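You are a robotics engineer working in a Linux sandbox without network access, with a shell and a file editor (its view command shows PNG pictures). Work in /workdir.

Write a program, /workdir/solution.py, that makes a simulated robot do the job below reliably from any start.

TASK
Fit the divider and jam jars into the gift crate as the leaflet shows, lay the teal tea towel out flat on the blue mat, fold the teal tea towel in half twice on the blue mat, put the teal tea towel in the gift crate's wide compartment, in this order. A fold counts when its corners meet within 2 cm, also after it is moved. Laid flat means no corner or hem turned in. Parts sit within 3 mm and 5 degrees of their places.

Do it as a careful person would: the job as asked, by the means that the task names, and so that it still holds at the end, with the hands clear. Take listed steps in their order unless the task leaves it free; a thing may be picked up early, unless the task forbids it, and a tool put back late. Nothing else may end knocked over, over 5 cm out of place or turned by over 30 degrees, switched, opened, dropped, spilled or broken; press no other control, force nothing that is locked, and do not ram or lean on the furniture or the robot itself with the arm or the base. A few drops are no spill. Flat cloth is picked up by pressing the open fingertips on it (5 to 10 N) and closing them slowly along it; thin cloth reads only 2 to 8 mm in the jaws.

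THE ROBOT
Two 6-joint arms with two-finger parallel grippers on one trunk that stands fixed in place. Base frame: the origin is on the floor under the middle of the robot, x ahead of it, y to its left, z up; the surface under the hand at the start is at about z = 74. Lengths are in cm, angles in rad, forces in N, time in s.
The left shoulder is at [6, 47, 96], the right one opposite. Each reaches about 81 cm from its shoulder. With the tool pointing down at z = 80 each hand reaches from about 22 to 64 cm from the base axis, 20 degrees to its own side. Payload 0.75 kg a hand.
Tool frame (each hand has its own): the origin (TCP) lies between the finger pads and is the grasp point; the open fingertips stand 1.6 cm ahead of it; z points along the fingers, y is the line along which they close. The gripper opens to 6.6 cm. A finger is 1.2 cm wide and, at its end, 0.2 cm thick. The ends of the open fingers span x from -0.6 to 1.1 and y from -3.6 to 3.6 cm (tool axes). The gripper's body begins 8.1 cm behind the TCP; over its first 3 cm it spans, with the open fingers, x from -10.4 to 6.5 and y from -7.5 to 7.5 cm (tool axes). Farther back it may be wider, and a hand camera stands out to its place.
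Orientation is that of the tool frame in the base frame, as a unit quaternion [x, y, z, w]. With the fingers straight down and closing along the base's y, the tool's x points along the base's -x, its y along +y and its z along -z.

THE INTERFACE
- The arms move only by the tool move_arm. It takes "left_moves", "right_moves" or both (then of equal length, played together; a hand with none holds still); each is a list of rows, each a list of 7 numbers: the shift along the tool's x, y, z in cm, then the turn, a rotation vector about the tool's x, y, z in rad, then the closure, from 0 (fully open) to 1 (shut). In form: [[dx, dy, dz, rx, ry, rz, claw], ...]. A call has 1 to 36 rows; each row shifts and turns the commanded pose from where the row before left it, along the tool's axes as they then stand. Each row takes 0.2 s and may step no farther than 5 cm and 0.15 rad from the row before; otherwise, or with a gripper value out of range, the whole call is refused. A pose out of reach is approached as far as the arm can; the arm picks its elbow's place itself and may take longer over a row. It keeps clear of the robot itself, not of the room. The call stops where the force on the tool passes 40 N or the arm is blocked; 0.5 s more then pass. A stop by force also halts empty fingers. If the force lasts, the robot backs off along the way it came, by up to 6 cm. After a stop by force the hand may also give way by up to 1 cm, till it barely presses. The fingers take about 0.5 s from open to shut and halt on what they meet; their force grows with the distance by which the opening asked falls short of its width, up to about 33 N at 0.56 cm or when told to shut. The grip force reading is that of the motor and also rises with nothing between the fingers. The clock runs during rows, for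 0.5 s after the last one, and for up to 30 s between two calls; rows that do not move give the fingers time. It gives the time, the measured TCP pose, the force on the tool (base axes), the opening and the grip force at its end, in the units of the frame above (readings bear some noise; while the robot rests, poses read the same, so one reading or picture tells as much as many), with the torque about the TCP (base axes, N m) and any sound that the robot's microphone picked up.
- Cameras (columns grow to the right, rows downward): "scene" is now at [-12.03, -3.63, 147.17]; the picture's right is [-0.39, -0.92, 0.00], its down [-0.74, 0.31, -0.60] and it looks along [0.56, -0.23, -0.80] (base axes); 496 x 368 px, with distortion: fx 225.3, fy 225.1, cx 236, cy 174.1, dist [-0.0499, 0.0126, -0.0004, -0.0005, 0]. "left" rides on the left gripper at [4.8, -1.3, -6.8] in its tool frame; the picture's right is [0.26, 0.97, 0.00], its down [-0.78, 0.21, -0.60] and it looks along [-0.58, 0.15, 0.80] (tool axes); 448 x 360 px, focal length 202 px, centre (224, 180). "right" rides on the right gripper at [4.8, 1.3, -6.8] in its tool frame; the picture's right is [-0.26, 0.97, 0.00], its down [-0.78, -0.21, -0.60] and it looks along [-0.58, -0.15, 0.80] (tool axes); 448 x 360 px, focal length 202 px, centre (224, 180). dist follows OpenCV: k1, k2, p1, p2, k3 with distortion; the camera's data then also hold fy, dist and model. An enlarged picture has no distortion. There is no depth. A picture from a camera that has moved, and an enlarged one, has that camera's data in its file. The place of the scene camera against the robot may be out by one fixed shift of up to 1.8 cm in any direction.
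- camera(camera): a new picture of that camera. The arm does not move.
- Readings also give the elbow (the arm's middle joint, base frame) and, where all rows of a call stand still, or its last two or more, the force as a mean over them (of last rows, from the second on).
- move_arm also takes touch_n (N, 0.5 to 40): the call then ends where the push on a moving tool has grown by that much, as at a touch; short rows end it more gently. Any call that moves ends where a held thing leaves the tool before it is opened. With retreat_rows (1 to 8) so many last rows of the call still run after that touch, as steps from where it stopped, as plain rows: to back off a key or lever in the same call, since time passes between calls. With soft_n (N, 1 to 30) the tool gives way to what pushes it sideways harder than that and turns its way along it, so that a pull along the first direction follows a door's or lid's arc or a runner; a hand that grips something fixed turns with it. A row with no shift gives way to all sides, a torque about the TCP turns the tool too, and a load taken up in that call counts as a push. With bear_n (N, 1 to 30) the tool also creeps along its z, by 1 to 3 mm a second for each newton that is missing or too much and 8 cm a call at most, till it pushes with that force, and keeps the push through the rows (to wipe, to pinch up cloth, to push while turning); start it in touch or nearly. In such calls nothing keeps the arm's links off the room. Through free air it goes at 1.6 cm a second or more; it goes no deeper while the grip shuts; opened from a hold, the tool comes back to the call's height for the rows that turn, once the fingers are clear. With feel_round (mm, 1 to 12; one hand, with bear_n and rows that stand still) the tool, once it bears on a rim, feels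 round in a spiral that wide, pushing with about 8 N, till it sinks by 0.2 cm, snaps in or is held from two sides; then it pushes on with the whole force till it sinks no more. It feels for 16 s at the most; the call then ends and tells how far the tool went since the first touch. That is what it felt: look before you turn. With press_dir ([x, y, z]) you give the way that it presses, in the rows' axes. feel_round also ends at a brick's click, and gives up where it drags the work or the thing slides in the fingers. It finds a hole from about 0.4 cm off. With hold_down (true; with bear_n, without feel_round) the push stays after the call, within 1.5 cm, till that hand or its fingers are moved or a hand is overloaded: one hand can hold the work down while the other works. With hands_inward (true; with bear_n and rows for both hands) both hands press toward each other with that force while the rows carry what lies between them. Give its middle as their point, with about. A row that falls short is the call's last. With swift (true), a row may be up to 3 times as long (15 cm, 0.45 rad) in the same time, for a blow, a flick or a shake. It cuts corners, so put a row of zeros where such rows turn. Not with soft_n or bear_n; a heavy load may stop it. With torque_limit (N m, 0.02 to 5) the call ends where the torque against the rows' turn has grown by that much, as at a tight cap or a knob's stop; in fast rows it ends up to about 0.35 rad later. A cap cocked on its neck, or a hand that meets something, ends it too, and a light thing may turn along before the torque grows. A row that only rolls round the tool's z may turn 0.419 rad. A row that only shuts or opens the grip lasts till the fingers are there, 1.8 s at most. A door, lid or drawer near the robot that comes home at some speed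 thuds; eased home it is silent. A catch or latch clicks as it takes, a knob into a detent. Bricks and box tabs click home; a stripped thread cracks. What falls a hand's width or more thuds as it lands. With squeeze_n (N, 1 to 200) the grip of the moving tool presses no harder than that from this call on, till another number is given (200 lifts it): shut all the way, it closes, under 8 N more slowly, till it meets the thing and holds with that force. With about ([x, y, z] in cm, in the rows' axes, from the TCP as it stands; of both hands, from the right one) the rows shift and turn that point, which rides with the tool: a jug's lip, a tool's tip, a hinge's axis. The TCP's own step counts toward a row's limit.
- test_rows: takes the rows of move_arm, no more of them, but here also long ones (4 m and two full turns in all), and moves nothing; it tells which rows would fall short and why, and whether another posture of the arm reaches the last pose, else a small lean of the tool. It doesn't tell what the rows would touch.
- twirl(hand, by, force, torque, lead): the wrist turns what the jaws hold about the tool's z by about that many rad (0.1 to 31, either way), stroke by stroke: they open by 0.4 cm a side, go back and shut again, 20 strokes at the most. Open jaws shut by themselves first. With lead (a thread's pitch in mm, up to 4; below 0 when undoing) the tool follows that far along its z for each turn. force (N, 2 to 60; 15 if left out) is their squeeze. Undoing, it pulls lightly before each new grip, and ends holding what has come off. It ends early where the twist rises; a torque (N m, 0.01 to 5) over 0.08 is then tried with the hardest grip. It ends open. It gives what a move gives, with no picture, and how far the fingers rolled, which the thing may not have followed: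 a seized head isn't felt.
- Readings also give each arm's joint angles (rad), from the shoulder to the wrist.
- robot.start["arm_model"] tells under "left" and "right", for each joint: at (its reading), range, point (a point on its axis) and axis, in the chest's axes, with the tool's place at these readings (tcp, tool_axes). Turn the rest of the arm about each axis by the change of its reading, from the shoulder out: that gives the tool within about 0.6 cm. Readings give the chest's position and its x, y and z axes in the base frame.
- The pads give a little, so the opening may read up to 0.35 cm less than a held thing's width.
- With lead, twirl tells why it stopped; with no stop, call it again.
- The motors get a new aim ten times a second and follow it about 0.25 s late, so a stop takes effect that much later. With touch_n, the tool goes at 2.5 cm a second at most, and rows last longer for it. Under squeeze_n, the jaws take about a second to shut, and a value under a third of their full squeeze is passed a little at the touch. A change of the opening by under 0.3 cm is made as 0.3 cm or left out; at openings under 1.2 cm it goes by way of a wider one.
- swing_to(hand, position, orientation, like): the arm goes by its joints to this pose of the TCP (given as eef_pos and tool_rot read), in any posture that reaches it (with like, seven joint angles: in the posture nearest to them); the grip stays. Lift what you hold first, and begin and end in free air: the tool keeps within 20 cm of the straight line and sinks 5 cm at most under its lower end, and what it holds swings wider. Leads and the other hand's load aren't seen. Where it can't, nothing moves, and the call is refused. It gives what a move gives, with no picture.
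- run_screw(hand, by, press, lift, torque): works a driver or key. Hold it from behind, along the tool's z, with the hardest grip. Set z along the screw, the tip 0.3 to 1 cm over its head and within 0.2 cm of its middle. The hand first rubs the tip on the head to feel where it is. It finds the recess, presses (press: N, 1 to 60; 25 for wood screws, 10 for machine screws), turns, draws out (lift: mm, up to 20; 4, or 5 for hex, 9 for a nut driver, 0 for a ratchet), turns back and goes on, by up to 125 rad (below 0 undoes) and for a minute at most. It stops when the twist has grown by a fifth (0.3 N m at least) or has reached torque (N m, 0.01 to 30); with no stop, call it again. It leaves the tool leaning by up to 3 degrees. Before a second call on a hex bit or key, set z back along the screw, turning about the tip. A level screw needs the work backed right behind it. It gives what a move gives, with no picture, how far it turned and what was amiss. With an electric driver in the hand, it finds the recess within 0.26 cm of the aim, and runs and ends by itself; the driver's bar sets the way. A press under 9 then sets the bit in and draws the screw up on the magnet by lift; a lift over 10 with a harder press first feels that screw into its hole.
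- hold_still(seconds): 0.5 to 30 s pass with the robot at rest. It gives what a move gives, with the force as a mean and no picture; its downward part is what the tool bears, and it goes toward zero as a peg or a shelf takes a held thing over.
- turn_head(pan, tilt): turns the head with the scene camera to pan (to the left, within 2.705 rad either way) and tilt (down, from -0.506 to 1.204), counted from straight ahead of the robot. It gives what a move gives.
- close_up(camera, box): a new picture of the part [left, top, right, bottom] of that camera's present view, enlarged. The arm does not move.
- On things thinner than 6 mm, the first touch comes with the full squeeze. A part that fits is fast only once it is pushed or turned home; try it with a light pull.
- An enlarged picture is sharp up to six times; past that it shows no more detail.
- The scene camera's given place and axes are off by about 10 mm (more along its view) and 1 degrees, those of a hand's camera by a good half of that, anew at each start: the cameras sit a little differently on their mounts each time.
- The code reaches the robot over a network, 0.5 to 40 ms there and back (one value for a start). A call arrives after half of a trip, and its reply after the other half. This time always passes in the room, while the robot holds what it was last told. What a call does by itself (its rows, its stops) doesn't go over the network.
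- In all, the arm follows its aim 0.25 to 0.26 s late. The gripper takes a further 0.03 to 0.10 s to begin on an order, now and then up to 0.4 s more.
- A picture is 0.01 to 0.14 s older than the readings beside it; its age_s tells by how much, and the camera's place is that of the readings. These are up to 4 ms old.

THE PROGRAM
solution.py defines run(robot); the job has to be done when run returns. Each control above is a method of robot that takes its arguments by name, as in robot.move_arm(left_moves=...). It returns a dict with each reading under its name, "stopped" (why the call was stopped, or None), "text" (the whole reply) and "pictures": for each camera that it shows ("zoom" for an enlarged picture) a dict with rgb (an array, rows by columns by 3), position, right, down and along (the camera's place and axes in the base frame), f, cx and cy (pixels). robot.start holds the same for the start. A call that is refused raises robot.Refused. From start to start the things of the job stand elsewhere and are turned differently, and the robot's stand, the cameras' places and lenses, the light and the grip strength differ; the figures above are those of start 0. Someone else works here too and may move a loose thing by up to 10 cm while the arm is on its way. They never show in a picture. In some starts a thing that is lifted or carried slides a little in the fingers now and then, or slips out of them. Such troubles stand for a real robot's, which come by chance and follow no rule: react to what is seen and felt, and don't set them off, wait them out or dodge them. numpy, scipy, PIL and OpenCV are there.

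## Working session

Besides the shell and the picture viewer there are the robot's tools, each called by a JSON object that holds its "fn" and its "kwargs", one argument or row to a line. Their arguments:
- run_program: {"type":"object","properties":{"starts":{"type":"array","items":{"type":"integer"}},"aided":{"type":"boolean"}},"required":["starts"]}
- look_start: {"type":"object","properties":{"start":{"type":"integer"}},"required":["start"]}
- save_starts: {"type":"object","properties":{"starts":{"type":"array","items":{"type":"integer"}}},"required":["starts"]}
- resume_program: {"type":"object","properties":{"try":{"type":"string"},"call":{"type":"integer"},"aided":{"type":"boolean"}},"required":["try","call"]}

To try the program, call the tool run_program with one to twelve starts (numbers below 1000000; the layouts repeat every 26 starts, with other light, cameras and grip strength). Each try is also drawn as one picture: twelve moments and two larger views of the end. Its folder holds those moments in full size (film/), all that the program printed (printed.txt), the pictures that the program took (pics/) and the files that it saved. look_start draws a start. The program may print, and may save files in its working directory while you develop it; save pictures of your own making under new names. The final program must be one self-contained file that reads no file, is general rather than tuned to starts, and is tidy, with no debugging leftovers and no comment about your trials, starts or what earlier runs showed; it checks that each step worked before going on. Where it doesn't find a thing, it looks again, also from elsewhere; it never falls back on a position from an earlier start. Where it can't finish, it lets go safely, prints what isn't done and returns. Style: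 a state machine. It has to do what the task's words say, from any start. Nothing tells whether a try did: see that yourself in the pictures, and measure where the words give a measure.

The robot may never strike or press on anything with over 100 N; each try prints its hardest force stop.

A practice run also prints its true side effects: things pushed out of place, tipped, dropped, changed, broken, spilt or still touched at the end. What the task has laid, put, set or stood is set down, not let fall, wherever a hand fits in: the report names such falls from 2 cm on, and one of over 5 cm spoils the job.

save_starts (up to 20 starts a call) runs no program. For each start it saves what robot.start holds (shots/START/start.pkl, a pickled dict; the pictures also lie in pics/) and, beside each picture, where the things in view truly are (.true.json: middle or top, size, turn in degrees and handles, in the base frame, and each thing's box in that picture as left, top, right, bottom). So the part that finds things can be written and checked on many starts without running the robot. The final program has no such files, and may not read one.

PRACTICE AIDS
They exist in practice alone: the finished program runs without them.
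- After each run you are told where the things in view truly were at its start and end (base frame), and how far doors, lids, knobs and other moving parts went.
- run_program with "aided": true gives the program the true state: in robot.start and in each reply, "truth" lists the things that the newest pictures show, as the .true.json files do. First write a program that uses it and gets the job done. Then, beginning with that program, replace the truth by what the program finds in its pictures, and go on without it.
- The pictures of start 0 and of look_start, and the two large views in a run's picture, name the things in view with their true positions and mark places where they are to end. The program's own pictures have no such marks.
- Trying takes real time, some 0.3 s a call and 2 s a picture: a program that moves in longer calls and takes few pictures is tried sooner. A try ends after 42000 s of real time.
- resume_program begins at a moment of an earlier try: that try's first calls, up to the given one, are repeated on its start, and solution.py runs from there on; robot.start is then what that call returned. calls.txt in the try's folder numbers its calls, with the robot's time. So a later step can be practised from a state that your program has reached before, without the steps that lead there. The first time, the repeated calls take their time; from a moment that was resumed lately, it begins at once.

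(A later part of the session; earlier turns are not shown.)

```bash
cd /workdir && wc -l src/*.py && cat src/10_core.py src/30_rig.py
```

```text
  326 src/10_core.py
  160 src/20_vision.py
  109 src/30_rig.py
  243 src/40_crate_vision.py
  271 src/50_packer.py
  139 src/60_towel_vision.py
  463 src/70_folder.py
  123 src/90_main.py
 1834 total
import itertools
import re

import cv2
import numpy as np
from scipy import ndimage
from scipy.optimize import least_squares, linear_sum_assignment
from scipy.spatial.transform import Rotation

TABLE_Z = 74.0
UP = np.array([0.0, 0.0, 1.0])


class Retry(Exception):
    """A step did not work; the state machine decides what to try next."""


# ---------------------------------------------------------------- geometry

def unit(v):
    v = np.asarray(v, float)
    return v / (np.linalg.norm(v, axis=-1, keepdims=True) + 1e-12)


def dist(a, b):
    return float(np.linalg.norm(np.subtract(a, b)))


def wrap(angle):
    return (angle + np.pi) % (2 * np.pi) - np.pi


def heading(v):
    return float(np.arctan2(v[1], v[0]))


def along(angle):
    return np.array([np.cos(angle), np.sin(angle)])


def across(v):
    return np.array([-v[1], v[0]])


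def at(xy, z):
    xy = np.asarray(xy, float)[..., :2]
    return np.concatenate([xy, np.broadcast_to(z, xy.shape[:-1])[..., None]], axis=-1)


def turn(rotvec):
    return Rotation.from_rotvec(rotvec).as_matrix()


def rotvec_of(matrix):
    return Rotation.from_matrix(matrix).as_rotvec()


def rot_y(angle):
    c, s = np.cos(angle), np.sin(angle)
    return np.array([[c, 0, s], [0, 1, 0], [-s, 0, c]])


def rot_z(angle):
    c, s = np.cos(angle), np.sin(angle)
    return np.array([[c, -s, 0], [s, c, 0], [0, 0, 1]])


def pointing_down(yaw, lean=(0.0, 0.0)):
    """Tool axes with the hand camera facing `yaw`; the fingertips lean toward the vector `lean` by its length."""
    return turn([lean[1], -lean[0], 0.0]) @ rot_z(yaw) @ np.diag([-1.0, 1.0, -1.0])


class Pose:
    """A rigid frame: origin p and axes R (columns)."""

    def __init__(self, p=(0.0, 0.0, 0.0), R=np.eye(3)):
        self.p, self.R = np.array(p, float), np.array(R, float)

    def __matmul__(self, other):
        return Pose(self.p + self.R @ other.p, self.R @ other.R)

    def __call__(self, points):
        return np.asarray(points, float) @ self.R.T + self.p

    def inv(self):
        return Pose(-self.R.T @ self.p, self.R.T)

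    def shifted(self, by):
        return Pose(self.p + by, self.R)

    def raised(self, height):
        return self.shifted(height * UP)

    def nudged(self, x):
        """This frame turned by x[:3] and shifted by x[3:], both in its own axes."""
        return self @ Pose(x[3:], turn(x[:3]))

    def offset_from(self, other):
        d = other.inv() @ self
        return np.r_[rotvec_of(d.R), d.p]

    @property
    def yaw(self):
        return heading(self.R[:, 0])


# ---------------------------------------------------------------- arms

UPPER_ARM = np.array([5.955, 0.0, 30.0])
FOREARM, HAND_LENGTH = 30.0, 19.97
FINGERTIP = 1.5
FULL_OPENING = 6.6
JOINT_LOW = np.array([-2.9, -1.7, 0.50, -2.0, 0.15, -3.0])
JOINT_HIGH = np.array([2.9, 1.18, 3.0, 2.0, 2.14, 3.0])
JOINT_FRICTION = np.array([0.0025, 0.019, 0.007, 0.0025, 0.004, 0.0035])
JOINT_SAG = np.array([0.0, -0.025, -0.005, 0.0, 0.0, 0.0])
MAX_LEAN = 0.7
MAX_ROWS = 36


class Arm:
    """Kinematics and state of one arm. Its joints trail the command by sag and friction, which it learns and leads."""

    def __init__(self, side, start):
        self.side = side
        model = start["arm_model"][side]
        self.shoulder = np.add(start["chest position"], model["point"][1])
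        mirror = np.sign(model["axis"][0][2])
        self.signs = np.array([mirror, 1, 1, mirror, 1, mirror])
        self.claw = 0.0
        self.offsets, self.base, self.mount = np.zeros(6), np.zeros(3), None
        self.read(start)
        self.goal = self.command = self.reading
        self.way, self.lag = np.zeros(6), np.c_[JOINT_SAG, JOINT_FRICTION]
        self.doubt = np.array([np.diag([0.01, 0.3 * f]) ** 2 for f in JOINT_FRICTION])

    def forward(self, q):
        upper = rot_z(q[0]) @ rot_y(q[1])
        fore = upper @ rot_y(q[2])
        R = fore @ rot_z(q[3]) @ rot_y(q[4]) @ rot_z(q[5])
        return Pose(self.shoulder + self.base + upper @ UPPER_ARM + FOREARM * fore[:, 2] + HAND_LENGTH * R[:, 2], R)

    def inverse(self, pose):
        w = pose.p - HAND_LENGTH * pose.R[:, 2] - self.shoulder - self.base
        upper, crank = np.linalg.norm(UPPER_ARM), np.arctan2(UPPER_ARM[0], UPPER_ARM[2])
        bend = np.arccos(np.clip((w @ w - upper ** 2 - FOREARM ** 2) / (2 * upper * FOREARM), -1, 1))
        lift = np.arctan2(np.hypot(w[0], w[1]), w[2]) - np.arctan2(FOREARM * np.sin(bend),
                                                                   upper + FOREARM * np.cos(bend))
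        q = [heading(w), lift - crank, bend + crank]
        m = (rot_z(q[0]) @ rot_y(q[1] + q[2])).T @ pose.R
        return np.array(q + [np.arctan2(m[1, 2], m[0, 2]), np.arccos(np.clip(m[2, 2], -1, 1)),
                             np.arctan2(m[2, 1], -m[2, 0])])

    def margin(self, pose):
        """How far (rad) the nearest joint stays from its end at this pose; below zero it is out of reach."""
        q = self.inverse(pose) - self.offsets
        return float(np.minimum(q - JOINT_LOW, JOINT_HIGH - q).min())

    def true_pose(self, q, reading):
        """Where the tool is at these motor readings, once the joints' offsets are allowed for."""
        return self.forward(q + self.offsets).shifted(reading.p - self.forward(q).p + self.base)

    def read(self, reply):
        self.q = np.delete(reply[self.side + "_joint angles"], 2) * self.signs
        self.reading = Pose(reply[self.side + "_eef_pos"], self.forward(self.q).R)
        self.pose = self.true_pose(self.q, self.reading)
        self.width = reply[self.side + "_width"]
        self.force = np.array(reply[self.side + "_ft_force"])

    @property
    def tip(self):
        return self.pose([0.0, 0.0, FINGERTIP])

    @property
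    def yaw(self):
        return heading(-self.pose.R[:, 0])

    def reach(self, tip, yaw, lean=(0.0, 0.0), level=False, margin=0.03):
        """The pose with the fingertips at `tip`, leaning outward as far as the reach needs (None if it is too far).

        With `level` it leans only about the closing line, so that both fingertips stay at one height."""
        way = unit(np.subtract(tip, self.shoulder)[:2])
        if level:
            way = along(yaw) * np.sign(along(yaw) @ way)
        for more in np.arange(0.0, MAX_LEAN, 0.02):
            R = pointing_down(yaw, more * way + lean)
            pose = Pose(tip - FINGERTIP * R[:, 2], R)
            if self.margin(pose) > margin and self.inverse(pose)[2] > np.interp(more, [0, 0.35, 0.6], [1.1, 1.0, 0.6]):
                return pose
        return None

    def within_reach(self, pose):
        """This pose or, if the arm cannot take it, one that leans differently about the fingertips."""
        return pose if self.margin(pose) > 0 else self.reach(pose(FINGERTIP * UP), heading(-pose.R[:, 0])) or pose

    def loads(self):
        """The factors on each joint's sag and friction at the goal; the shoulder's grow with the reach."""
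        factors = np.c_[np.ones(6), self.way]
        extension = dist(self.goal([0, 0, -12])[:2], self.shoulder[:2]) / 50
        factors[1] *= [extension, 0.3 + 0.7 * extension]
        return factors

    def learn_lag(self):
        """After a move through free air: a Kalman update of each joint's sag and friction from what it fell short by."""
        h = self.loads()
        ph = np.einsum("jab,jb->ja", self.doubt, h)
        gain = ph / (np.sum(ph * h, axis=1) + 0.002 ** 2)[:, None]
        self.lag = self.lag + gain * (self.inverse(self.goal) - self.inverse(self.pose))[:, None]
        self.doubt = self.doubt - gain[:, :, None] * ph[:, None]

    def line(self, a, b, count):
        """Poses on the straight line from a to b, turning the way the joints would."""
        qa, qb = self.inverse(a), self.inverse(b)
        return [Pose(a.p + t * (b.p - a.p), self.forward(qa + t * (qb - qa)).R)
                for t in np.arange(1, count + 1) / count]

    def steps(self, a, b, step):
        spin = np.abs(self.inverse(b) - self.inverse(a))
        angle = max(np.linalg.norm(rotvec_of(a.R.T @ b.R)), spin[5] - spin[0])
        return max(1, int(np.ceil(max(dist(a.p, b.p) / step, angle / min(0.11, 0.06 * step)))))

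    def commands(self, poses):
        """The commands under which the tool passes through these poses."""
        commands, q = [], self.inverse(self.pose)
        self.doubt = self.doubt + np.diag([0.0015 + 0.0002 * dist(self.pose.p, poses[-1].p), 0.0]) ** 2
        for self.goal in poses:
            need = self.inverse(self.goal) - q
            self.way = np.where(np.abs(need) > 0.001, np.sign(need), self.way)
            q = q + need
            commands.append(self.forward(q - self.offsets + np.sum(self.lag * self.loads(), axis=1)).shifted(-self.base))
        return commands

    def rows(self, commands, claws):
        """Gives (row, command after it) for each row that it takes to pass through these commands."""
        rows, here = [], self.command
        for there, claw in zip(commands, claws):
            x = there.offset_from(here)
            parts = int(max(np.linalg.norm(x[:3]) / 0.149, np.linalg.norm(x[3:]) / 4.95)) + 1
            for k in range(parts):
                row = [*turn(-x[:3] * k / parts) @ x[3:] / parts, *x[:3] / parts, claw]
                rows.append(([float(v) for v in row], here.nudged(x * (k + 1) / parts)))
            here = there
        return rows


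def claw_for(opening):
    return float(np.clip(1 - opening / FULL_OPENING, 0, 1))


class Body:
    """The robot's two arms and head."""

    def __init__(self, robot):
        self.robot = robot
        self.left, self.right = Arm("left", robot.start), Arm("right", robot.start)
        self.arms = (self.left, self.right)
        self.reply = robot.start

    def note(self, reply):
        self.reply = reply
        for arm in self.arms:
            arm.read(reply)
        return reply

    def send(self, rows, **options):
        """Plays {arm: rows}; gives the reason if that was stopped."""
        count = max(len(r) for r in rows.values())
        rows = {arm: r + [([0.0] * 6 + r[-1][0][6:], r[-1][1])] * (count - len(r)) for arm, r in rows.items()}
        done = 0
        while done < count:
            part = {arm: r[done:done + MAX_ROWS] for arm, r in rows.items()}
            stopped = self.note(self.robot.move_arm(**{arm.side + "_moves": [row for row, _ in r]
                                                       for arm, r in part.items()}, **options))["stopped"]
            row = re.search(r"row (\d+)", stopped or "")
            played = int(row.group(1)) if row else min(MAX_ROWS, count - done)
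            for arm, r in part.items():
                before = r[played - 2][1] if played > 1 else arm.command
                arm.claw, arm.command = r[played - 1][0][6], r[played - 1][1]
                if stopped:
                    way = unit(arm.command.p - before.p)
                    arm.command = arm.command.shifted(way * (way @ (arm.reading.p - arm.command.p)))
            if stopped:
                dbg('STOP', stopped[:110], [arm.width for arm in rows])  # DBG
            if stopped and "left the tool" not in stopped:
                return stopped
            done += played
        return None

    def move(self, routes, step=3.5, opening=None, free=True, **options):
        """Takes each arm of {arm: [poses]} through its poses on straight lines, all in step."""
        paths = {arm: [] for arm in routes}
        last = {arm: arm.pose for arm in routes}
        for goals in zip(*routes.values()):
            count = max(arm.steps(last[arm], goal, step) for arm, goal in zip(routes, goals))
            for arm, goal in zip(routes, goals):
                paths[arm] += arm.line(last[arm], goal, count)
                last[arm] = goal
        stopped = self.send({arm: arm.rows(arm.commands(path),
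                                           itertools.repeat(arm.claw if opening is None else claw_for(opening)))
                             for arm, path in paths.items()}, **options)
        if free and not stopped:
            for arm in routes:
                arm.learn_lag()
        return stopped

    def go(self, arm, *poses, **options):
        return self.move({arm: poses}, **options)

    def grip(self, arms, opening, count=1, wait=0, **options):
        """Brings the fingers to this opening over `count` rows."""
        claws = {arm: [*np.linspace(arm.claw, claw_for(opening), count + 1)[1:], *[claw_for(opening)] * wait]
                 for arm in arms}
        return self.send({arm: arm.rows([arm.command] * len(c), c) for arm, c in claws.items()}, **options)

    def press(self, arm, force, shifts, openings, **options):
        """Bears down with this force while the tool passes through the shifts and the fingers through the openings."""
        start = arm.command
        rows = arm.rows([start.shifted(shift) for shift in shifts], [claw_for(w) for w in openings])
        return self.send({arm: rows}, bear_n=force, press_dir=(start.R.T @ -UP).tolist(), **options)

    def jump(self, arm, goal):
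        """Commands a nearby pose outright, so that the command is known again after a press or a stop."""
        arm.command = arm.commands([goal])[0]
        self.note(self.robot.swing_to(hand=arm.side, position=arm.command.p.tolist(),
                                      orientation=Rotation.from_matrix(arm.command.R).as_quat().tolist()))
        arm.learn_lag()


# ---------------------------------------------------------------- the robot with its cameras

FINGER = np.array([[-0.7, 0.0, 1.7], [1.0, 0.0, 1.7], [-0.7, 0.4, 1.7], [1.6, 0.0, -3], [1.6, 4.0, -3],
                   [-1.5, 0.0, -5.5], [-1.5, 1.0, -8], [-1.5, 6, -8], [1.6, 0.0, -5.5], [1.6, 5, -5.5]])

TRUNK_FRONT, TRUNK_TOP = 18.3, 83.5


class Rig(Body):
    """The robot in a frame that is tied to the mat; the head stays still once the mat is found."""

    def __init__(self, robot):
        super().__init__(robot)
        self.mat = self.scene = None

    def park(self, *arms, opening=None):
        def route(arm):
            side = np.sign(arm.shoulder[1])
            return [arm.reach(at(arm.tip, max(arm.tip[2], TABLE_Z + 14)), arm.yaw) or arm.pose,
                    arm.reach(np.array([30.0, 58.0 * side, TABLE_Z + 30]), 0.45 * side)]

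        for step in (3.5, 2.0, 1.5):
            if not self.move({arm: route(arm) for arm in arms or self.arms}, step, opening):
                return

    def look(self, arm):
        view = View(self.robot.camera(camera=arm.side)["pictures"][arm.side], arm.mount and arm.pose @ arm.mount)
        for side in (-1, 1):
            view.hide(arm.pose((FINGER + [0, arm.width / 2, 0]) * [1, side, 1]))
        return view

    def survey(self, centre, half, z=(TABLE_Z, TABLE_Z)):
        """An enlarged scene picture of the box over centre ± half."""
        corners = np.array([at(np.add(centre, np.multiply(half, s)), h)
                            for s in ((-1, -1), (-1, 1), (1, 1), (1, -1)) for h in z])
        pixels = self.scene.project(corners)
        middle, size = (pixels.max(axis=0) + pixels.min(axis=0)) / 2, np.array(self.scene.rgb.shape[1::-1])
        half_box = size * min(0.5, (np.ptp(pixels, axis=0) / size).max() / 2)
        middle = np.clip(middle, half_box, size - half_box)
        box = [int(v) for v in (*middle - half_box, *middle + half_box)]
        view = View(self.robot.close_up(camera="scene", box=box)["pictures"]["zoom"], self.scene.pose)
        view.hide(np.array([[x, y, TRUNK_TOP] for x in (0, TRUNK_FRONT) for y in (-65, 65)]))
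        return view

    def look_over(self, arm, xy):
        """A picture of the table around this place from high in the hand, which is then parked again."""
        way, far = unit(xy - arm.shoulder[:2]), dist(xy, arm.shoulder[:2])
        out = np.clip(far - 8, 25, 45)
        self.go(arm, arm.reach(at(arm.shoulder[:2] + out * way, TABLE_Z + 25), heading(way),
                               way * np.interp(far - out, [8, 25], [-0.25, 0])), opening=FULL_OPENING)
        view = self.look(arm)
        self.park(arm)
        return view

    def search(self, find, centre, half, z=(TABLE_Z, TABLE_Z)):
        """What `find` makes of a picture of this box from the head or, if that is nothing, of one from either hand."""
        found = find(self.survey(centre, half, z))
        for arm in (self.right, self.left):
            found = found or find(self.look_over(arm, centre))
        return found

    def aim_head(self, pan):
        """Turns the head to the table, finds the mat and calibrates the scene camera on it."""
        self.note(self.robot.turn_head(pan=pan, tilt=0.9))
        self.scene = View(self.robot.camera(camera="scene")["pictures"]["scene"])
        mat = find_mat(self.scene)
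        view = None if mat is None else self.survey(mat, MAT_HALF + 3)
        pose = view and fit_grid(view, mat)
        if pose is None:
            raise Retry("the mat is not in view")
        view.pose = pose
        self.mat = mat + mat_cell([view], mat)
        self.scene.pose = pose

    def calibrate(self, arm):
        """Finds the arm's joint offsets and its camera's mount from views of the mat in several postures."""
        side = np.sign(arm.shoulder[1])
        spots = [(-20, 4, 28, 0.8, 0.0), (-8, 2, 20, 0.0, 0.0), (-2, 0, 14, 0.7, 0.0), (4, 0, 10, 1.5, 0.15),
                 (-10, -6, 13, 2.6, 0.0), (6, 2, 12, 0.6, -0.2), (-10, -4, 9, -0.3, 0.2), (-6, -4, 14, -1.1, 0.0),
                 (-2, 0, 10, -1.9, -0.15)]
        shots, views = [], []
        for x, y, height, roll, lean in spots:
            xy = self.mat + [x, y - (10 if side < 0 else 0)]
            way = unit(xy - arm.shoulder[:2])
            xy = arm.shoulder[:2] + way * min(dist(xy, arm.shoulder[:2]), 63.0)
            self.go(arm, arm.reach(at(xy, TABLE_Z + height), heading(way) + side * roll, lean * across(way)),
                    opening=FULL_OPENING)
            view = self.look(arm)
            view.pose = fit_grid(view, self.mat)
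            if view.pose:
                views.append(view)
                shots.append((arm.q, arm.reading, view.pose))
                misfit = fit_arm(arm, arm.reading.inv() @ view.given, shots)
                self.note(self.reply)
        if len(shots) < 4 or misfit > 1.5:
            raise Retry(f"the {arm.side} hand could not be calibrated")
        arm.base = arm.base + at(-mat_cell(views, self.mat), 0)
        self.note(self.reply)
        dbg('cal', len(shots), round(misfit, 2))  # DBG

    def recentre(self):
        """Moves the frame from the mat's roughly known place to where the arms' own readings put it."""
        shift = at(np.mean([arm.base for arm in self.arms], axis=0), 0)
        self.mat, self.scene.pose = self.mat - shift[:2], self.scene.pose.shifted(-shift)
        for arm in self.arms:
            arm.base, arm.goal = arm.base - shift, arm.goal.shifted(-shift)
        self.note(self.reply)
```

```bash
cd /workdir && cat src/70_folder.py
```

```text
# ---------------------------------------------------------------- handling the towel

HAND_BODY = np.array([[x, side * y, z] for side in (-1, -0.5, 0, 0.5, 1) for x, y, z in (
    (-10.4, 4, -8.1), (-7, 4, -8.1), (-3, 7.5, -8.1), (3, 7.5, -8.1), (6.5, 2.5, -8.1), (5.5, 2.5, -6.0))])
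EMPTY = 0.07
LEAFLET_FRONT = 65.0
EASY_REACH = 54.5
LANDING = ((-1.5, 4.5), (0.5, 2.6), (0.4, 1.6), (0, 0.5))
STROKE_ROLL = 0.02
INSET = 6.0
SCOOP = ((1.3, 0.2, 0.25, 6), (3, 2, 0.6, 6), (3.2, 0.4, 0.7, 5.5), (3, 0.3, 0.8, 4.5))


def lean_of(pose):
    return float(np.arccos(np.clip(-pose.R[2, 2], -1, 1)))


def lowest_edge(pose):
    """Where along the tool's x the fingertips bear on the mat."""
    return float(np.interp(pose.R[2, 0], [-0.06, 0.06], [1.1, -0.6]))


def routes_of(stops):
    """Turns a series of {arm: pose} into {arm: poses}."""
    stops = list(stops)
    return {arm: [stop[arm] for stop in stops] for arm in stops[0]}


def first_that_works(plan, options):
    for option in options[:-1]:
        try:
            return plan(option)
        except Retry:
            pass
    return plan(options[-1])


class CornerGrip:
    """A way to pinch a corner. The outer fingertip starts at `start` from its tip and sweeps along `inward`, which
    is a mix of the corner's two edges."""

    def __init__(self, arm, corner, mix, side):
        self.arm, self.tip, self.inward = arm, corner.p, unit(mix @ corner.sides)
        self.start, self.bite = (1.7 - 0.7 * np.array(mix)) @ corner.sides, 4.0 if all(mix) else 4.5
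        self.yaw = heading(self.inward) + side * np.pi / 2

    def spot(self, tip, spin):
        return tip + rot_z(spin)[:2, :2] @ (self.start + self.bite * self.inward)


class Folder(Packer):
    """Spreads and folds the towel. Heights are those of the fingertips over the mat."""

    def __init__(self, robot):
        super().__init__(robot)
        self.cloth = self.fetched = None

    # -- looking

    def survey_towel(self):
        self.park()
        centre, half = np.array([47.0, -5.0]), np.array([30.0, 60.0])
        self.cloth = self.search(lambda view: find_cloth(view, self.mat, centre, half), centre, half)
        if self.cloth is None:
            raise Retry("the towel is not in view")
        low, high = self.cloth.outline.min(axis=0), self.cloth.outline.max(axis=0)
        self.sight_cloth((low + high) / 2, (high - low) / 2 + 6)
        return self.cloth

    def sight_cloth(self, centre, half):
        cloth = find_cloth(self.survey(centre, half), self.mat, centre, half)
        if cloth is None:
            raise Retry("the towel is not where it was")
        self.cloth = cloth

    def teal_at(self, points):
        """Which points of a raster on the mat show teal."""
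        low, high = points.min(axis=(0, 1)), points.max(axis=(0, 1))
        view = self.survey((low + high) / 2, np.maximum((high - low) / 2, 12))
        return is_teal(view.sample(cv2.GaussianBlur(view.rgb, (0, 0), 0.7), view.project(at(points, CLOTH_Z))))

    def check_unmoved(self):
        outside = ndimage.distance_transform_edt(~self.cloth.mask & ~self.cloth.teal) * Cloth.PITCH > 0.8
        strayed = np.sum(opened(self.teal_at(self.cloth.points), 2) & outside) * Cloth.PITCH ** 2
        dbg('  strayed %.1f' % strayed)  # DBG
        if strayed > 8:
            raise Retry("the towel is not where it was")

    # -- poses

    def is_clear(self, pose):
        """Whether the gripper's body stays off the trunk, the crate with its jars, and the leaflet behind the mat."""
        body = pose(HAND_BODY)
        x, y, height = (self.crate.inv()(body)).T
        crate_top = np.select([np.abs(x - POCKETS[0, 0]) < LID_RADIUS + 1, np.abs(x - SLOT_X) < 2],
                              [LID_TOP, DIVIDER_TOP], CRATE_RIM)
        return not np.any((body[:, 0] < TRUNK_FRONT + 1) & (body[:, 2] < TRUNK_TOP + 0.8)
                          | (body[:, 0] > LEAFLET_FRONT + 0.4 * height) & (body[:, 1] < 21)
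                          | (np.abs(x) < CRATE_HALF[0] + 1) & (np.abs(y) < CRATE_HALF[1] + 1) & (height < crate_top + 0.8))

    def tool(self, arm, xy, height, yaw, lean=(0.0, 0.0), level=False):
        pose = arm.reach(at(xy, CLOTH_Z + height), yaw, np.array(lean), level, 0.08 if height < 1 else 0.03)
        if pose is None or not self.is_clear(pose):
            raise Retry("the towel is out of reach")
        return pose.raised(-lowest_edge(pose) * pose.R[2, 0])

    def blade(self, arm, xy, height, inward, roll, width):
        """The pose, rolled back from `inward`, that has the lower fingertip at this place."""
        tip = at(xy, CLOTH_Z + height) + at(inward * np.cos(roll), np.sin(roll)) * width / 2
        yaw = heading(across(inward) * np.sign(across(inward)[0]))
        for lean in np.arange(0, 0.5, 0.02):
            R = turn(np.cross(at(inward, 0), UP) * roll) @ pointing_down(yaw, lean * along(yaw))
            pose = Pose(tip - FINGERTIP * R[:, 2], R)
            if arm.margin(pose) > 0.04 and arm.inverse(pose)[2] > 0.9 and self.is_clear(pose):
                return pose.raised(-lowest_edge(pose) * R[2, 0])
        raise Retry("the towel is out of reach")

    def held_corner(self, grip, tip, height, spin):
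        """The tool's pose with the pinched corner's tip over `tip`, turned by `spin` from how it lay."""
        return self.tool(grip.arm, grip.spot(tip, spin), height, grip.yaw + spin, level=height < 3)

    def corner_grip(self, arm, corner, stops, mixes):
        """The first kind of grip that can pinch the corner and take it through the stops (tip, height, spin)."""
        stops, options = [(corner.p, 0, 0), *stops], []
        for (rank, mix), side in itertools.product(enumerate(mixes), (-1, 1)):
            grip = CornerGrip(arm, corner, mix, side)
            try:
                first = self.held_corner(grip, *stops[0])
                grip.start = grip.start - 0.6 * lowest_edge(first) * first.R[:2, 0]
                poses = [self.held_corner(grip, *stop) for stop in stops]
            except Retry:
                continue
            rolls = np.array([arm.inverse(pose)[5] for pose in poses])
            if lean_of(poses[0]) < 0.53 and np.all(np.abs(np.diff(rolls + [spin for *_, spin in stops])) < np.pi):
                grip.cost = 0.4 * rank + lean_of(poses[0]) + 0.5 * lean_of(poses[-1]) + 0.01 * np.abs(rolls).max()
                options.append(grip)
        return min(options, key=lambda grip: grip.cost, default=None)

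    # -- gripping

    def stroke(self, stops, openings, force, leave=1.5 * UP):
        """Presses the fingertips on the cloth and takes them through the stops ({arm: pose}) and their openings."""
        first, rows, wait = stops[0], {}, 7
        self.move({arm: [pose.raised(9), pose.raised(3)] for arm, pose in first.items()}, opening=openings[0])
        if not any(EMPTY < arm.width < 1.2 for arm in self.arms):
            self.check_unmoved()
        self.move({arm: [pose.raised(0.9)] for arm, pose in first.items()}, step=1.0)
        for arm, poses in routes_of([first] * wait + stops).items():
            lead = first[arm].R.T @ arm.command.R
            rows[arm] = arm.rows([Pose(arm.command.p + pose.p - first[arm].p, pose.R @ lead) for pose in poses],
                                 map(claw_for, [openings[0]] * wait + list(openings)))
        self.send(rows, bear_n=force, press_dir=np.mean([arm.command.R.T @ -UP for arm in rows], axis=0).tolist())
        for arm, pose in stops[-1].items():
            dbg('pinch', arm.side, arm.width, arm.pose.p - pose.p, 'lean %.2f' % lean_of(first[arm]))  # DBG
            self.jump(arm, pose.shifted(leave))
            dbg_hand(self, arm)  # DBG

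    def close_on(self, poses_at, opening, force):
        """Shuts the fingers slowly along the cloth; poses_at gives {arm: pose} for an opening."""
        openings = opening * np.r_[np.linspace(1, 0, 15), 0, 0]
        self.stroke([poses_at(width) for width in openings], openings, force)

    def pinch(self, arm, spot, inward, yaw, opening, force, rise):
        """The inner fingertip stays at `spot`, `rise` higher than the outer one, which sweeps the cloth toward it."""
        meeting = self.tool(arm, spot, 0, yaw, level=True)

        def poses_at(width):
            roll = np.arcsin(rise / max(width, 1.5, 5 * rise))
            R = turn(np.cross(at(inward, 0), UP) * roll) @ meeting.R
            return {arm: Pose(meeting(FINGERTIP * UP) + at(-inward, np.sin(roll)) * width / 2 - FINGERTIP * R[:, 2], R)}

        self.close_on(poses_at, opening, force)

    def pinch_corner(self, grip):
        for grip.bite in grip.bite + np.array([0, 1.5, 0.7]):
            self.pinch(grip.arm, grip.spot(grip.tip, 0), grip.inward, grip.yaw, grip.bite, 5, 0.05)
            if grip.arm.width > EMPTY:
                break
            self.go(grip.arm, grip.arm.pose.raised(3), step=1.5)
        self.check_cloth(grip.arm)

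    def pin(self, arm, spot, away):
        """Holds the cloth down with the shut fingers, the hand leaning back toward `away` and its own shoulder."""
        leans = [-0.8 * unit(away + share * unit(arm.shoulder[:2] - spot)) for share in (0, 0.5, 1, 2, 10)]
        axes = [pointing_down(heading(across(lean) * np.sign(across(lean)[0])), lean) for lean in leans]
        pose = max((Pose(at(spot, CLOTH_Z) - FINGERTIP * R[:, 2], R) for R in axes), key=lambda pose: min(arm.margin(pose), 0.3))
        if arm.margin(pose) < 0.02:
            raise Retry("the towel is out of reach")
        self.go(arm, pose.shifted(at(8 * away, 9)), pose.raised(3), opening=0)
        self.go(arm, pose.raised(1.2), step=0.6)
        self.press(arm, 3, np.zeros((8, 3)), [0] * 8, hold_down=True)
        dbg('pinch pin', arm.tip - at(spot, TABLE_Z), 'margin %.2f' % arm.margin(pose))  # DBG

    def unpin(self, arm, away):
        self.go(arm, arm.pose.raised(3), arm.pose.shifted(at(15 * away, 12)), step=1.5, free=False)
        self.jump(arm, arm.pose)
        self.park(arm)

    def take_hems(self, arm, helper, near, far, inward):
        """Scoops the lower finger under all layers of the folded towel's end, next to the crease at the corner `far`,
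        where they stand highest, slides it toward the free corners and shuts. The helper pins the towel meanwhile."""
        nearward, aside = unit(near - far), dist(near, far) - INSET

        def pose(aside, depth, height, roll, width):
            return self.blade(arm, far + depth * inward + aside * nearward, height, inward, roll, width)

        def sweep(*keys):
            keys = [*np.concatenate([np.linspace(a, b, 7)[1:] for a, b in zip(keys, keys[1:])]), keys[-1]]
            self.send({arm: arm.rows(arm.commands([pose(*key) for key in keys]), [claw_for(key[-1]) for key in keys])})

        scoop, bite = [(1.5, *key) for key in SCOOP], (aside, 3.7, 0.3, 0.8, 4.5)
        self.stroke([{arm: pose(1.5, depth, 0, 0.25, 6)} for depth in np.linspace(-1.2, 1, 9)], [6] * 9, 2, at(0.3 * inward, 0.2))
        sweep(*scoop)
        dbg_hand(self, arm, 'scooped')  # DBG
        self.pin(helper, far + 8.5 * inward + 2.5 * nearward, inward)
        sweep(*np.linspace(scoop[-1], (aside, *SCOOP[-1]), 3), bite)
        sweep(bite, (aside, 3.7, 0.6, 0.8, 0))
        dbg('pinch', arm.width, arm.tip); dbg_hand(self, arm, 'shut'); dbg_towel(self, 'held', False)  # DBG
        self.unpin(helper, inward)
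        self.check_cloth(arm)

    def check_cloth(self, *arms):
        if not all(EMPTY < arm.width < 1.2 for arm in arms):
            raise Retry("the towel is not in the fingers")

    def draw(self, routes, step):
        """Moves the hands that hold the towel."""
        stopped = self.move(routes, step=step)
        self.check_cloth(*routes)
        if stopped:
            raise Retry("the towel was held back")

    def lift_end(self, arm, poses, corner, outward):
        """Lifts the gripped end of the folded towel; if a layer of its free corner stays on the mat, it is laid back."""
        start = arm.pose
        self.draw({arm: poses}, 1.5)
        patch = corner + plan_points((1.8, 2.5), (1, 1.5), 0.2) @ [-outward, along(0)]
        share = self.teal_at(patch).mean()
        dbg('  behind %.2f' % share); dbg_towel(self, 'lifted', False); dbg_hand(self, arm)  # DBG
        if share > 0.3:
            self.draw({arm: [*poses[-2::-1], start]}, 1.0)
            self.slip_off([arm], outward, 5.5)
            raise Retry("the fingers missed a layer of the towel")

    def settle(self):
        """Lets the hanging cloth stop swinging."""
        self.note(self.robot.hold_still(seconds=1.5))
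        dbg_towel(self, 'hang')  # DBG

    def slip_off(self, arms, way, length=4.0):
        """Opens the fingers with the lower one staying put, and draws that one out from under the cloth."""
        shares, rows = np.linspace(0, 1, 6)[1:], {}
        for arm in arms:
            lift = arm.command.R[:, 1] * np.sign(arm.command.R[:, 1] @ at(-way, 1))
            rows[arm] = arm.rows([arm.command.shifted(1.25 * lift * t) for t in shares], map(claw_for, 2.5 * shares))
        self.send(rows)
        path = [at(out * way, up) for out, up in ((length - 1.5, 0.8), (length, 3), (length, 8))]
        self.move({arm: [arm.within_reach(arm.pose.shifted(shift)) for shift in path] for arm in arms}, step=1.0)

    def smooth_out(self, *grips):
        """Opens the fingers on the mat so that the outer ones stroke the pinched pleats flat and draw the hem taut."""
        shares = np.r_[np.zeros(6), np.linspace(0, 1, 13)[1:], 1]
        middle, rows = np.mean([grip.arm.tip for grip in grips], axis=0), {}
        for grip in grips:
            arm, opening = grip.arm, min(FULL_OPENING, grip.bite + 1.5)
            outward = -along(heading(grip.inward) + arm.yaw - grip.yaw)
            stroke = at(outward * (opening / 2 + 0.5) + 0.02 * (arm.tip - middle)[:2], 0)
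            tilted = Pose(arm.command.p, turn(np.cross(UP, at(outward, 0)) * STROKE_ROLL) @ arm.command.R)
            rows[arm] = arm.rows([tilted.shifted(stroke * t) for t in shares], map(claw_for, opening * shares))
        self.send(rows, bear_n=4)
        for arm in rows:
            self.jump(arm, arm.pose.raised(4))
            dbg_hand(self, arm)  # DBG

    def put_cloth_down(self):
        """Lowers whatever cloth the hands still hold onto the mat, and opens them."""
        arms, place = [arm for arm in self.arms if EMPTY < arm.width < 1.2], self.free_place()
        if arms:
            spots = {arm: np.clip(arm.tip[:2], place - (13, 15), place + (0, 22)) for arm in arms}
            self.move({arm: [arm.reach(at(xy, z), arm.yaw) or arm.pose for z in (arm.tip[2] + 1, CLOTH_Z + 1.2)]
                       for arm, xy in spots.items()}, step=1.5)
            self.grip(arms, 4, count=5)

    # -- spreading

    def slide_corner(self, arm, corner, goal):
        """Wipes a corner over the mat under the fingertips, which leaves no crease in it."""
        spin = wrap(heading(corner.p - goal) - heading(corner.inward))
        stops = [(corner.p + t * (goal - corner.p), 0, spin * t) for t in np.linspace(0, 1, 27)]
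        grip = self.corner_grip(arm, corner, stops, [(1, 1)])
        if grip is None:
            raise Retry("the towel is out of reach")
        grip.bite = 1.5
        self.stroke([{arm: self.held_corner(grip, *stop)} for stop in stops], [1.5] * len(stops), 4)
        self.go(arm, arm.pose.raised(4))

    def lay_plan(self, first, second, place, way):
        """Grips and stops for lifting the towel by two corners and laying it down along x (`way` is 1) or back."""
        drop, start = TOWEL[1] - 5, np.clip(place[0] - way * TOWEL[1] / 2, 27, 57)
        end = place[0] + TOWEL[1] / 2 - 1.5 if way > 0 else min(place[0] - TOWEL[1] / 2 + 1.5, start - 29.5)
        chord, plan = heading(second.p - first.p), []
        for corner, side in ((first, -1), (second, 1)):
            spin = wrap(way * np.pi / 2 - chord) + wrap(chord + np.pi / 2 + side * np.pi / 4 - heading(corner.inward))
            y = place[1] + way * side * (TOWEL[0] / 2 + 0.2)
            lift = [(corner.p + t * ((start, y) - corner.p), height, t * spin)
                    for t, height in ((0.05, 8), (0.5, 22), (1, drop + 3))]
            lay = [((x, y), height, spin) for x, height in (
                (start, drop + 1.5), (start + way * 10, drop - 3), (end - way * 11, drop / 2),
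                *((end + way * x, height) for x, height in LANDING))]
            grip = self.corner_grip(self.left if way * side > 0 else self.right, corner, lift + lay,
                                    [(0, 1)[::side], (1, 1)])
            if grip is None:
                return None
            plan.append((grip, lift, lay))
        return plan

    def lay_out(self, plan):
        for grip, _, _ in plan:
            self.pinch_corner(grip)
        self.draw({grip.arm: [self.held_corner(grip, *stop) for stop in lift] for grip, lift, _ in plan}, 2.5)
        self.settle()
        self.draw({grip.arm: [self.held_corner(grip, *stop) for stop in lay] for grip, _, lay in plan}, 1.5)
        dbg_towel(self, 'laid'); [dbg_hand(self, grip.arm) for grip, _, _ in plan]  # DBG
        self.smooth_out(*(grip for grip, _, _ in plan))

    def free_place(self):
        """Where the towel's middle is to lie, its long side along y: on the mat and clear of the crate."""
        corners = QUADRANTS * CRATE_HALF
        rim = self.crate(at(np.linspace(corners, np.roll(corners, 1, axis=0), 30).reshape(-1, 2), 0))
        x = min(45.0, self.mat[0] + 3)
        edge = rim[np.abs(rim[:, 0] - x) < TOWEL[1] / 2 + 2, 1].max(initial=-np.inf)
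        tightest = edge + 0.8 + TOWEL[0] / 2
        return np.array([x, max(np.clip(max(-2, tightest + 1.2), self.mat[1] - 2.5, self.mat[1] + 2.5), tightest)])

    def corner_pairs(self):
        """Pairs of corners that seem to share an edge, the likeliest first; the cloth lies to the left of that edge."""
        corners, pairs = self.cloth.corners(), []
        for first, second in itertools.permutations(corners, 2):
            run = {c: (c.index - first.index) % len(self.cloth.outline) * Cloth.STEP for c in corners}
            skipped = max([c.score for c in corners if 0 < run[c] < run[second]], default=0)
            pairs.append((first.score + second.score + 0.1 * (first.hems[1] == second.hems[0]) - max(skipped - 0.4, 0)
                          - 0.03 * max(0, 30 - run[second], run[second] - 49) - 0.012 * max(0, 42 - run[second]), first, second))
        return sorted(pairs, key=lambda pair: -pair[0])

    def spread_further(self):
        """Lays the towel out by two corners, or first brings one of them within the right hand's reach."""
        pairs = self.corner_pairs()[:3]
        if self.fetched is not None:
            pairs.sort(key=lambda pair: dist(pair[1].p, self.fetched) > 3)
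        self.fetched = None
        for _, first, second in pairs:
            way = 1 if along(heading(second.p - first.p) - 0.9)[0] > 0 else -1
            shoulder, x = self.right.shoulder[:2], np.clip(first.p[0] + 1, 31, 37)
            if way > 0 and first.p[0] < 50 and dist(first.p, shoulder) > EASY_REACH + 3:
                self.fetched = np.array([x, shoulder[1] + np.sqrt(EASY_REACH ** 2 - (x - shoulder[0]) ** 2)])
                return self.slide_corner(self.left, first, self.fetched)
            plan = self.lay_plan(first, second, self.free_place(), way)
            if plan:
                return self.lay_out(plan)
        raise Retry("no two corners of the towel are within reach")

    # -- folding

    def lying(self):
        """The cloth's middle, the way along it to the right, and its size."""
        pose, size = self.cloth.rectangle()
        return pose.p[:2], along(pose.yaw) * -np.sign(np.sin(pose.yaw)), size

    def fold_lengthwise(self):
        """Lifts the towel by the middles of its short edges, so that it hangs doubled, and lays it down hems first."""
        left, right = self.cloth.quad(self.lying()[1]).mean(axis=1)
        middle, way = (left + right) / 2, unit(right - left)

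        def plan(option):
            flip, y = option

            def hands(middle, height, way=(0.0, -1.0), trail=0.0, stretch=0.15):
                half = np.multiply(way, dist(left, right) / 2 - 1.6 + stretch)
                return {arm: self.tool(arm, middle + side * half, height, heading(way) + yaw, -trail * across(way), True)
                        for arm, side, yaw in zip(self.arms, (-1, 1), (0, flip))}

            return hands(middle, 0, way, stretch=0), [hands(middle, 7, way), hands(middle, 17.5, way), hands((24, y), 17.5)], [
                hands((x, y), height, trail=trail) for x, height, trail in (
                    (24, 15.5, 0), (32.5, 12.5, 0.05), (38.75, 6.5, 0.3), (43, 2.5, 0.5), (45, 0.8, 0.5))]

        gather, lift, lay = first_that_works(plan, list(itertools.product((np.pi, 0), self.free_place()[1] + np.arange(6))))
        self.close_on(lambda _: gather, 5, 6)
        self.check_cloth(*self.arms)
        self.draw(routes_of(lift), 2.5)
        self.settle()
        self.draw(routes_of(lay), 1.5)
        dbg_towel(self, 'down')  # DBG
        self.slip_off(self.arms, along(0))

    def fold_crosswise(self):
        """Draws the strip to the left, so that the left hand can reach its other end, and rolls it back over itself."""
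        arm, height = self.left, 5.0
        middle, way, size = self.lying()
        near, far = self.cloth.quad(way)[0]
        self.take_hems(arm, self.right, near, far, way)
        spot, yaw = arm.tip[:2], heading(across(way))
        self.lift_end(arm, [self.tool(arm, spot + 2 * way, 4, yaw)], near, -way)
        start = np.array([spot[0], size[0] - 9])
        self.draw({arm: [self.tool(arm, spot, 2, 0.0), self.tool(arm, start, 1.5, 0.0)]}, 2.5)
        self.sight_cloth(middle + start - spot, size[::-1] / 2 + 6)
        dbg_towel(self, 'dragged', False); dbg_cloth(self)  # DBG
        way = self.lying()[1]
        corner = self.cloth.quad(way)[1, 0]
        inset, lip = (arm.tip[:2] - corner) @ across(way), size[0] - (corner - arm.tip[:2]) @ way
        dbg('  inset %.1f lip %.1f' % (inset, lip), way)  # DBG
        end = corner + inset * across(way) - (lip - 0.2) * way

        def roll_to(stops, step):
            self.draw({arm: [self.tool(arm, xy, z, heading(across(way)), -trail * way) for xy, z, trail in stops]}, step)

        roll_to([(start + 1.5 * way, 0.7 * height, 0.2), (start + 5 * way, height, 0.5), (start + 15 * way, height, 0.5),
                 (end - 10 * way, height, 0.4), (end - 2 * way, height, 0.3)], 1.5)
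        for _ in range(4):
            self.sight_cloth(corner + inset * across(way), (14, 14))
            crept = self.cloth.reach_along(corner + np.outer(np.arange(1, 5, 0.5), across(way)), way) * way
            corner, end = corner + crept, end + crept
            dbg_towel(self, 'rolled', False); dbg_cloth(self); dbg('  crept', crept, corner)  # DBG
            if (end - arm.tip[:2]) @ way < 1.3:
                break
            roll_to([(end - 0.8 * way, height, 0.3)], 1.0)
        roll_to([(end, 1.2, 0.3)], 1.0)
        dbg_towel(self, 'down'); dbg_hand(self, arm)  # DBG
        self.slip_off([arm], way, 5.5)

    # -- stowing

    def stow_plan(self, offset):
        """Tool poses that lay the hanging towel along the wide compartment, and the way they lead. The towel's middle
        hangs `offset` cm toward the tool's yaw from the fingers."""
        arm, plans = self.right, []
        for side, facing in itertools.product((-1, 1), repeat=2):
            way = side * self.crate.R[:2, 1]
            try:
                poses = [self.tool(arm, self.crate([WIDE_X - facing * offset, side * y, 0]), CRATE_FLOOR + height,
                                   heading(facing * self.crate.R[:2, 0]), -trail * way) for y, height, trail in (
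                    (-14, 30, 0), (-14, 23, 0), (-11, 19, 0), (-9, 17, 0), (-2, 9.5, 0.1), (5, 3, 0.2), (7, 1.2, 0.2))]
            except Retry:
                continue
            plans.append((abs(arm.inverse(poses[0])[5]) + 2 * (side == facing), poses, way))
        if not plans:
            raise Retry("the wide compartment is out of reach")
        return min(plans, key=lambda plan: plan[0])[1:]

    def stow(self):
        arm, way = self.right, self.lying()[1]
        near, far = self.cloth.quad(way)[1]
        (hang, *lay), onward = self.stow_plan(dist(near, far) / 2 - INSET - 0.7)
        self.take_hems(arm, self.left, near, far, -way)
        lift = [self.tool(arm, arm.tip[:2] - back * way, height, heading(across(way)))
                for back, height in ((0, 4), (3, 12), (10, 22), (10, 30))]
        self.lift_end(arm, lift[:2], near, way)
        self.draw({arm: [*lift[2:], hang]}, 1.5)
        self.settle()
        self.draw({arm: lay}, 1.2)
        dbg_towel(self, 'down'); dbg_hand(self, arm)  # DBG
        self.slip_off([arm], onward)
```

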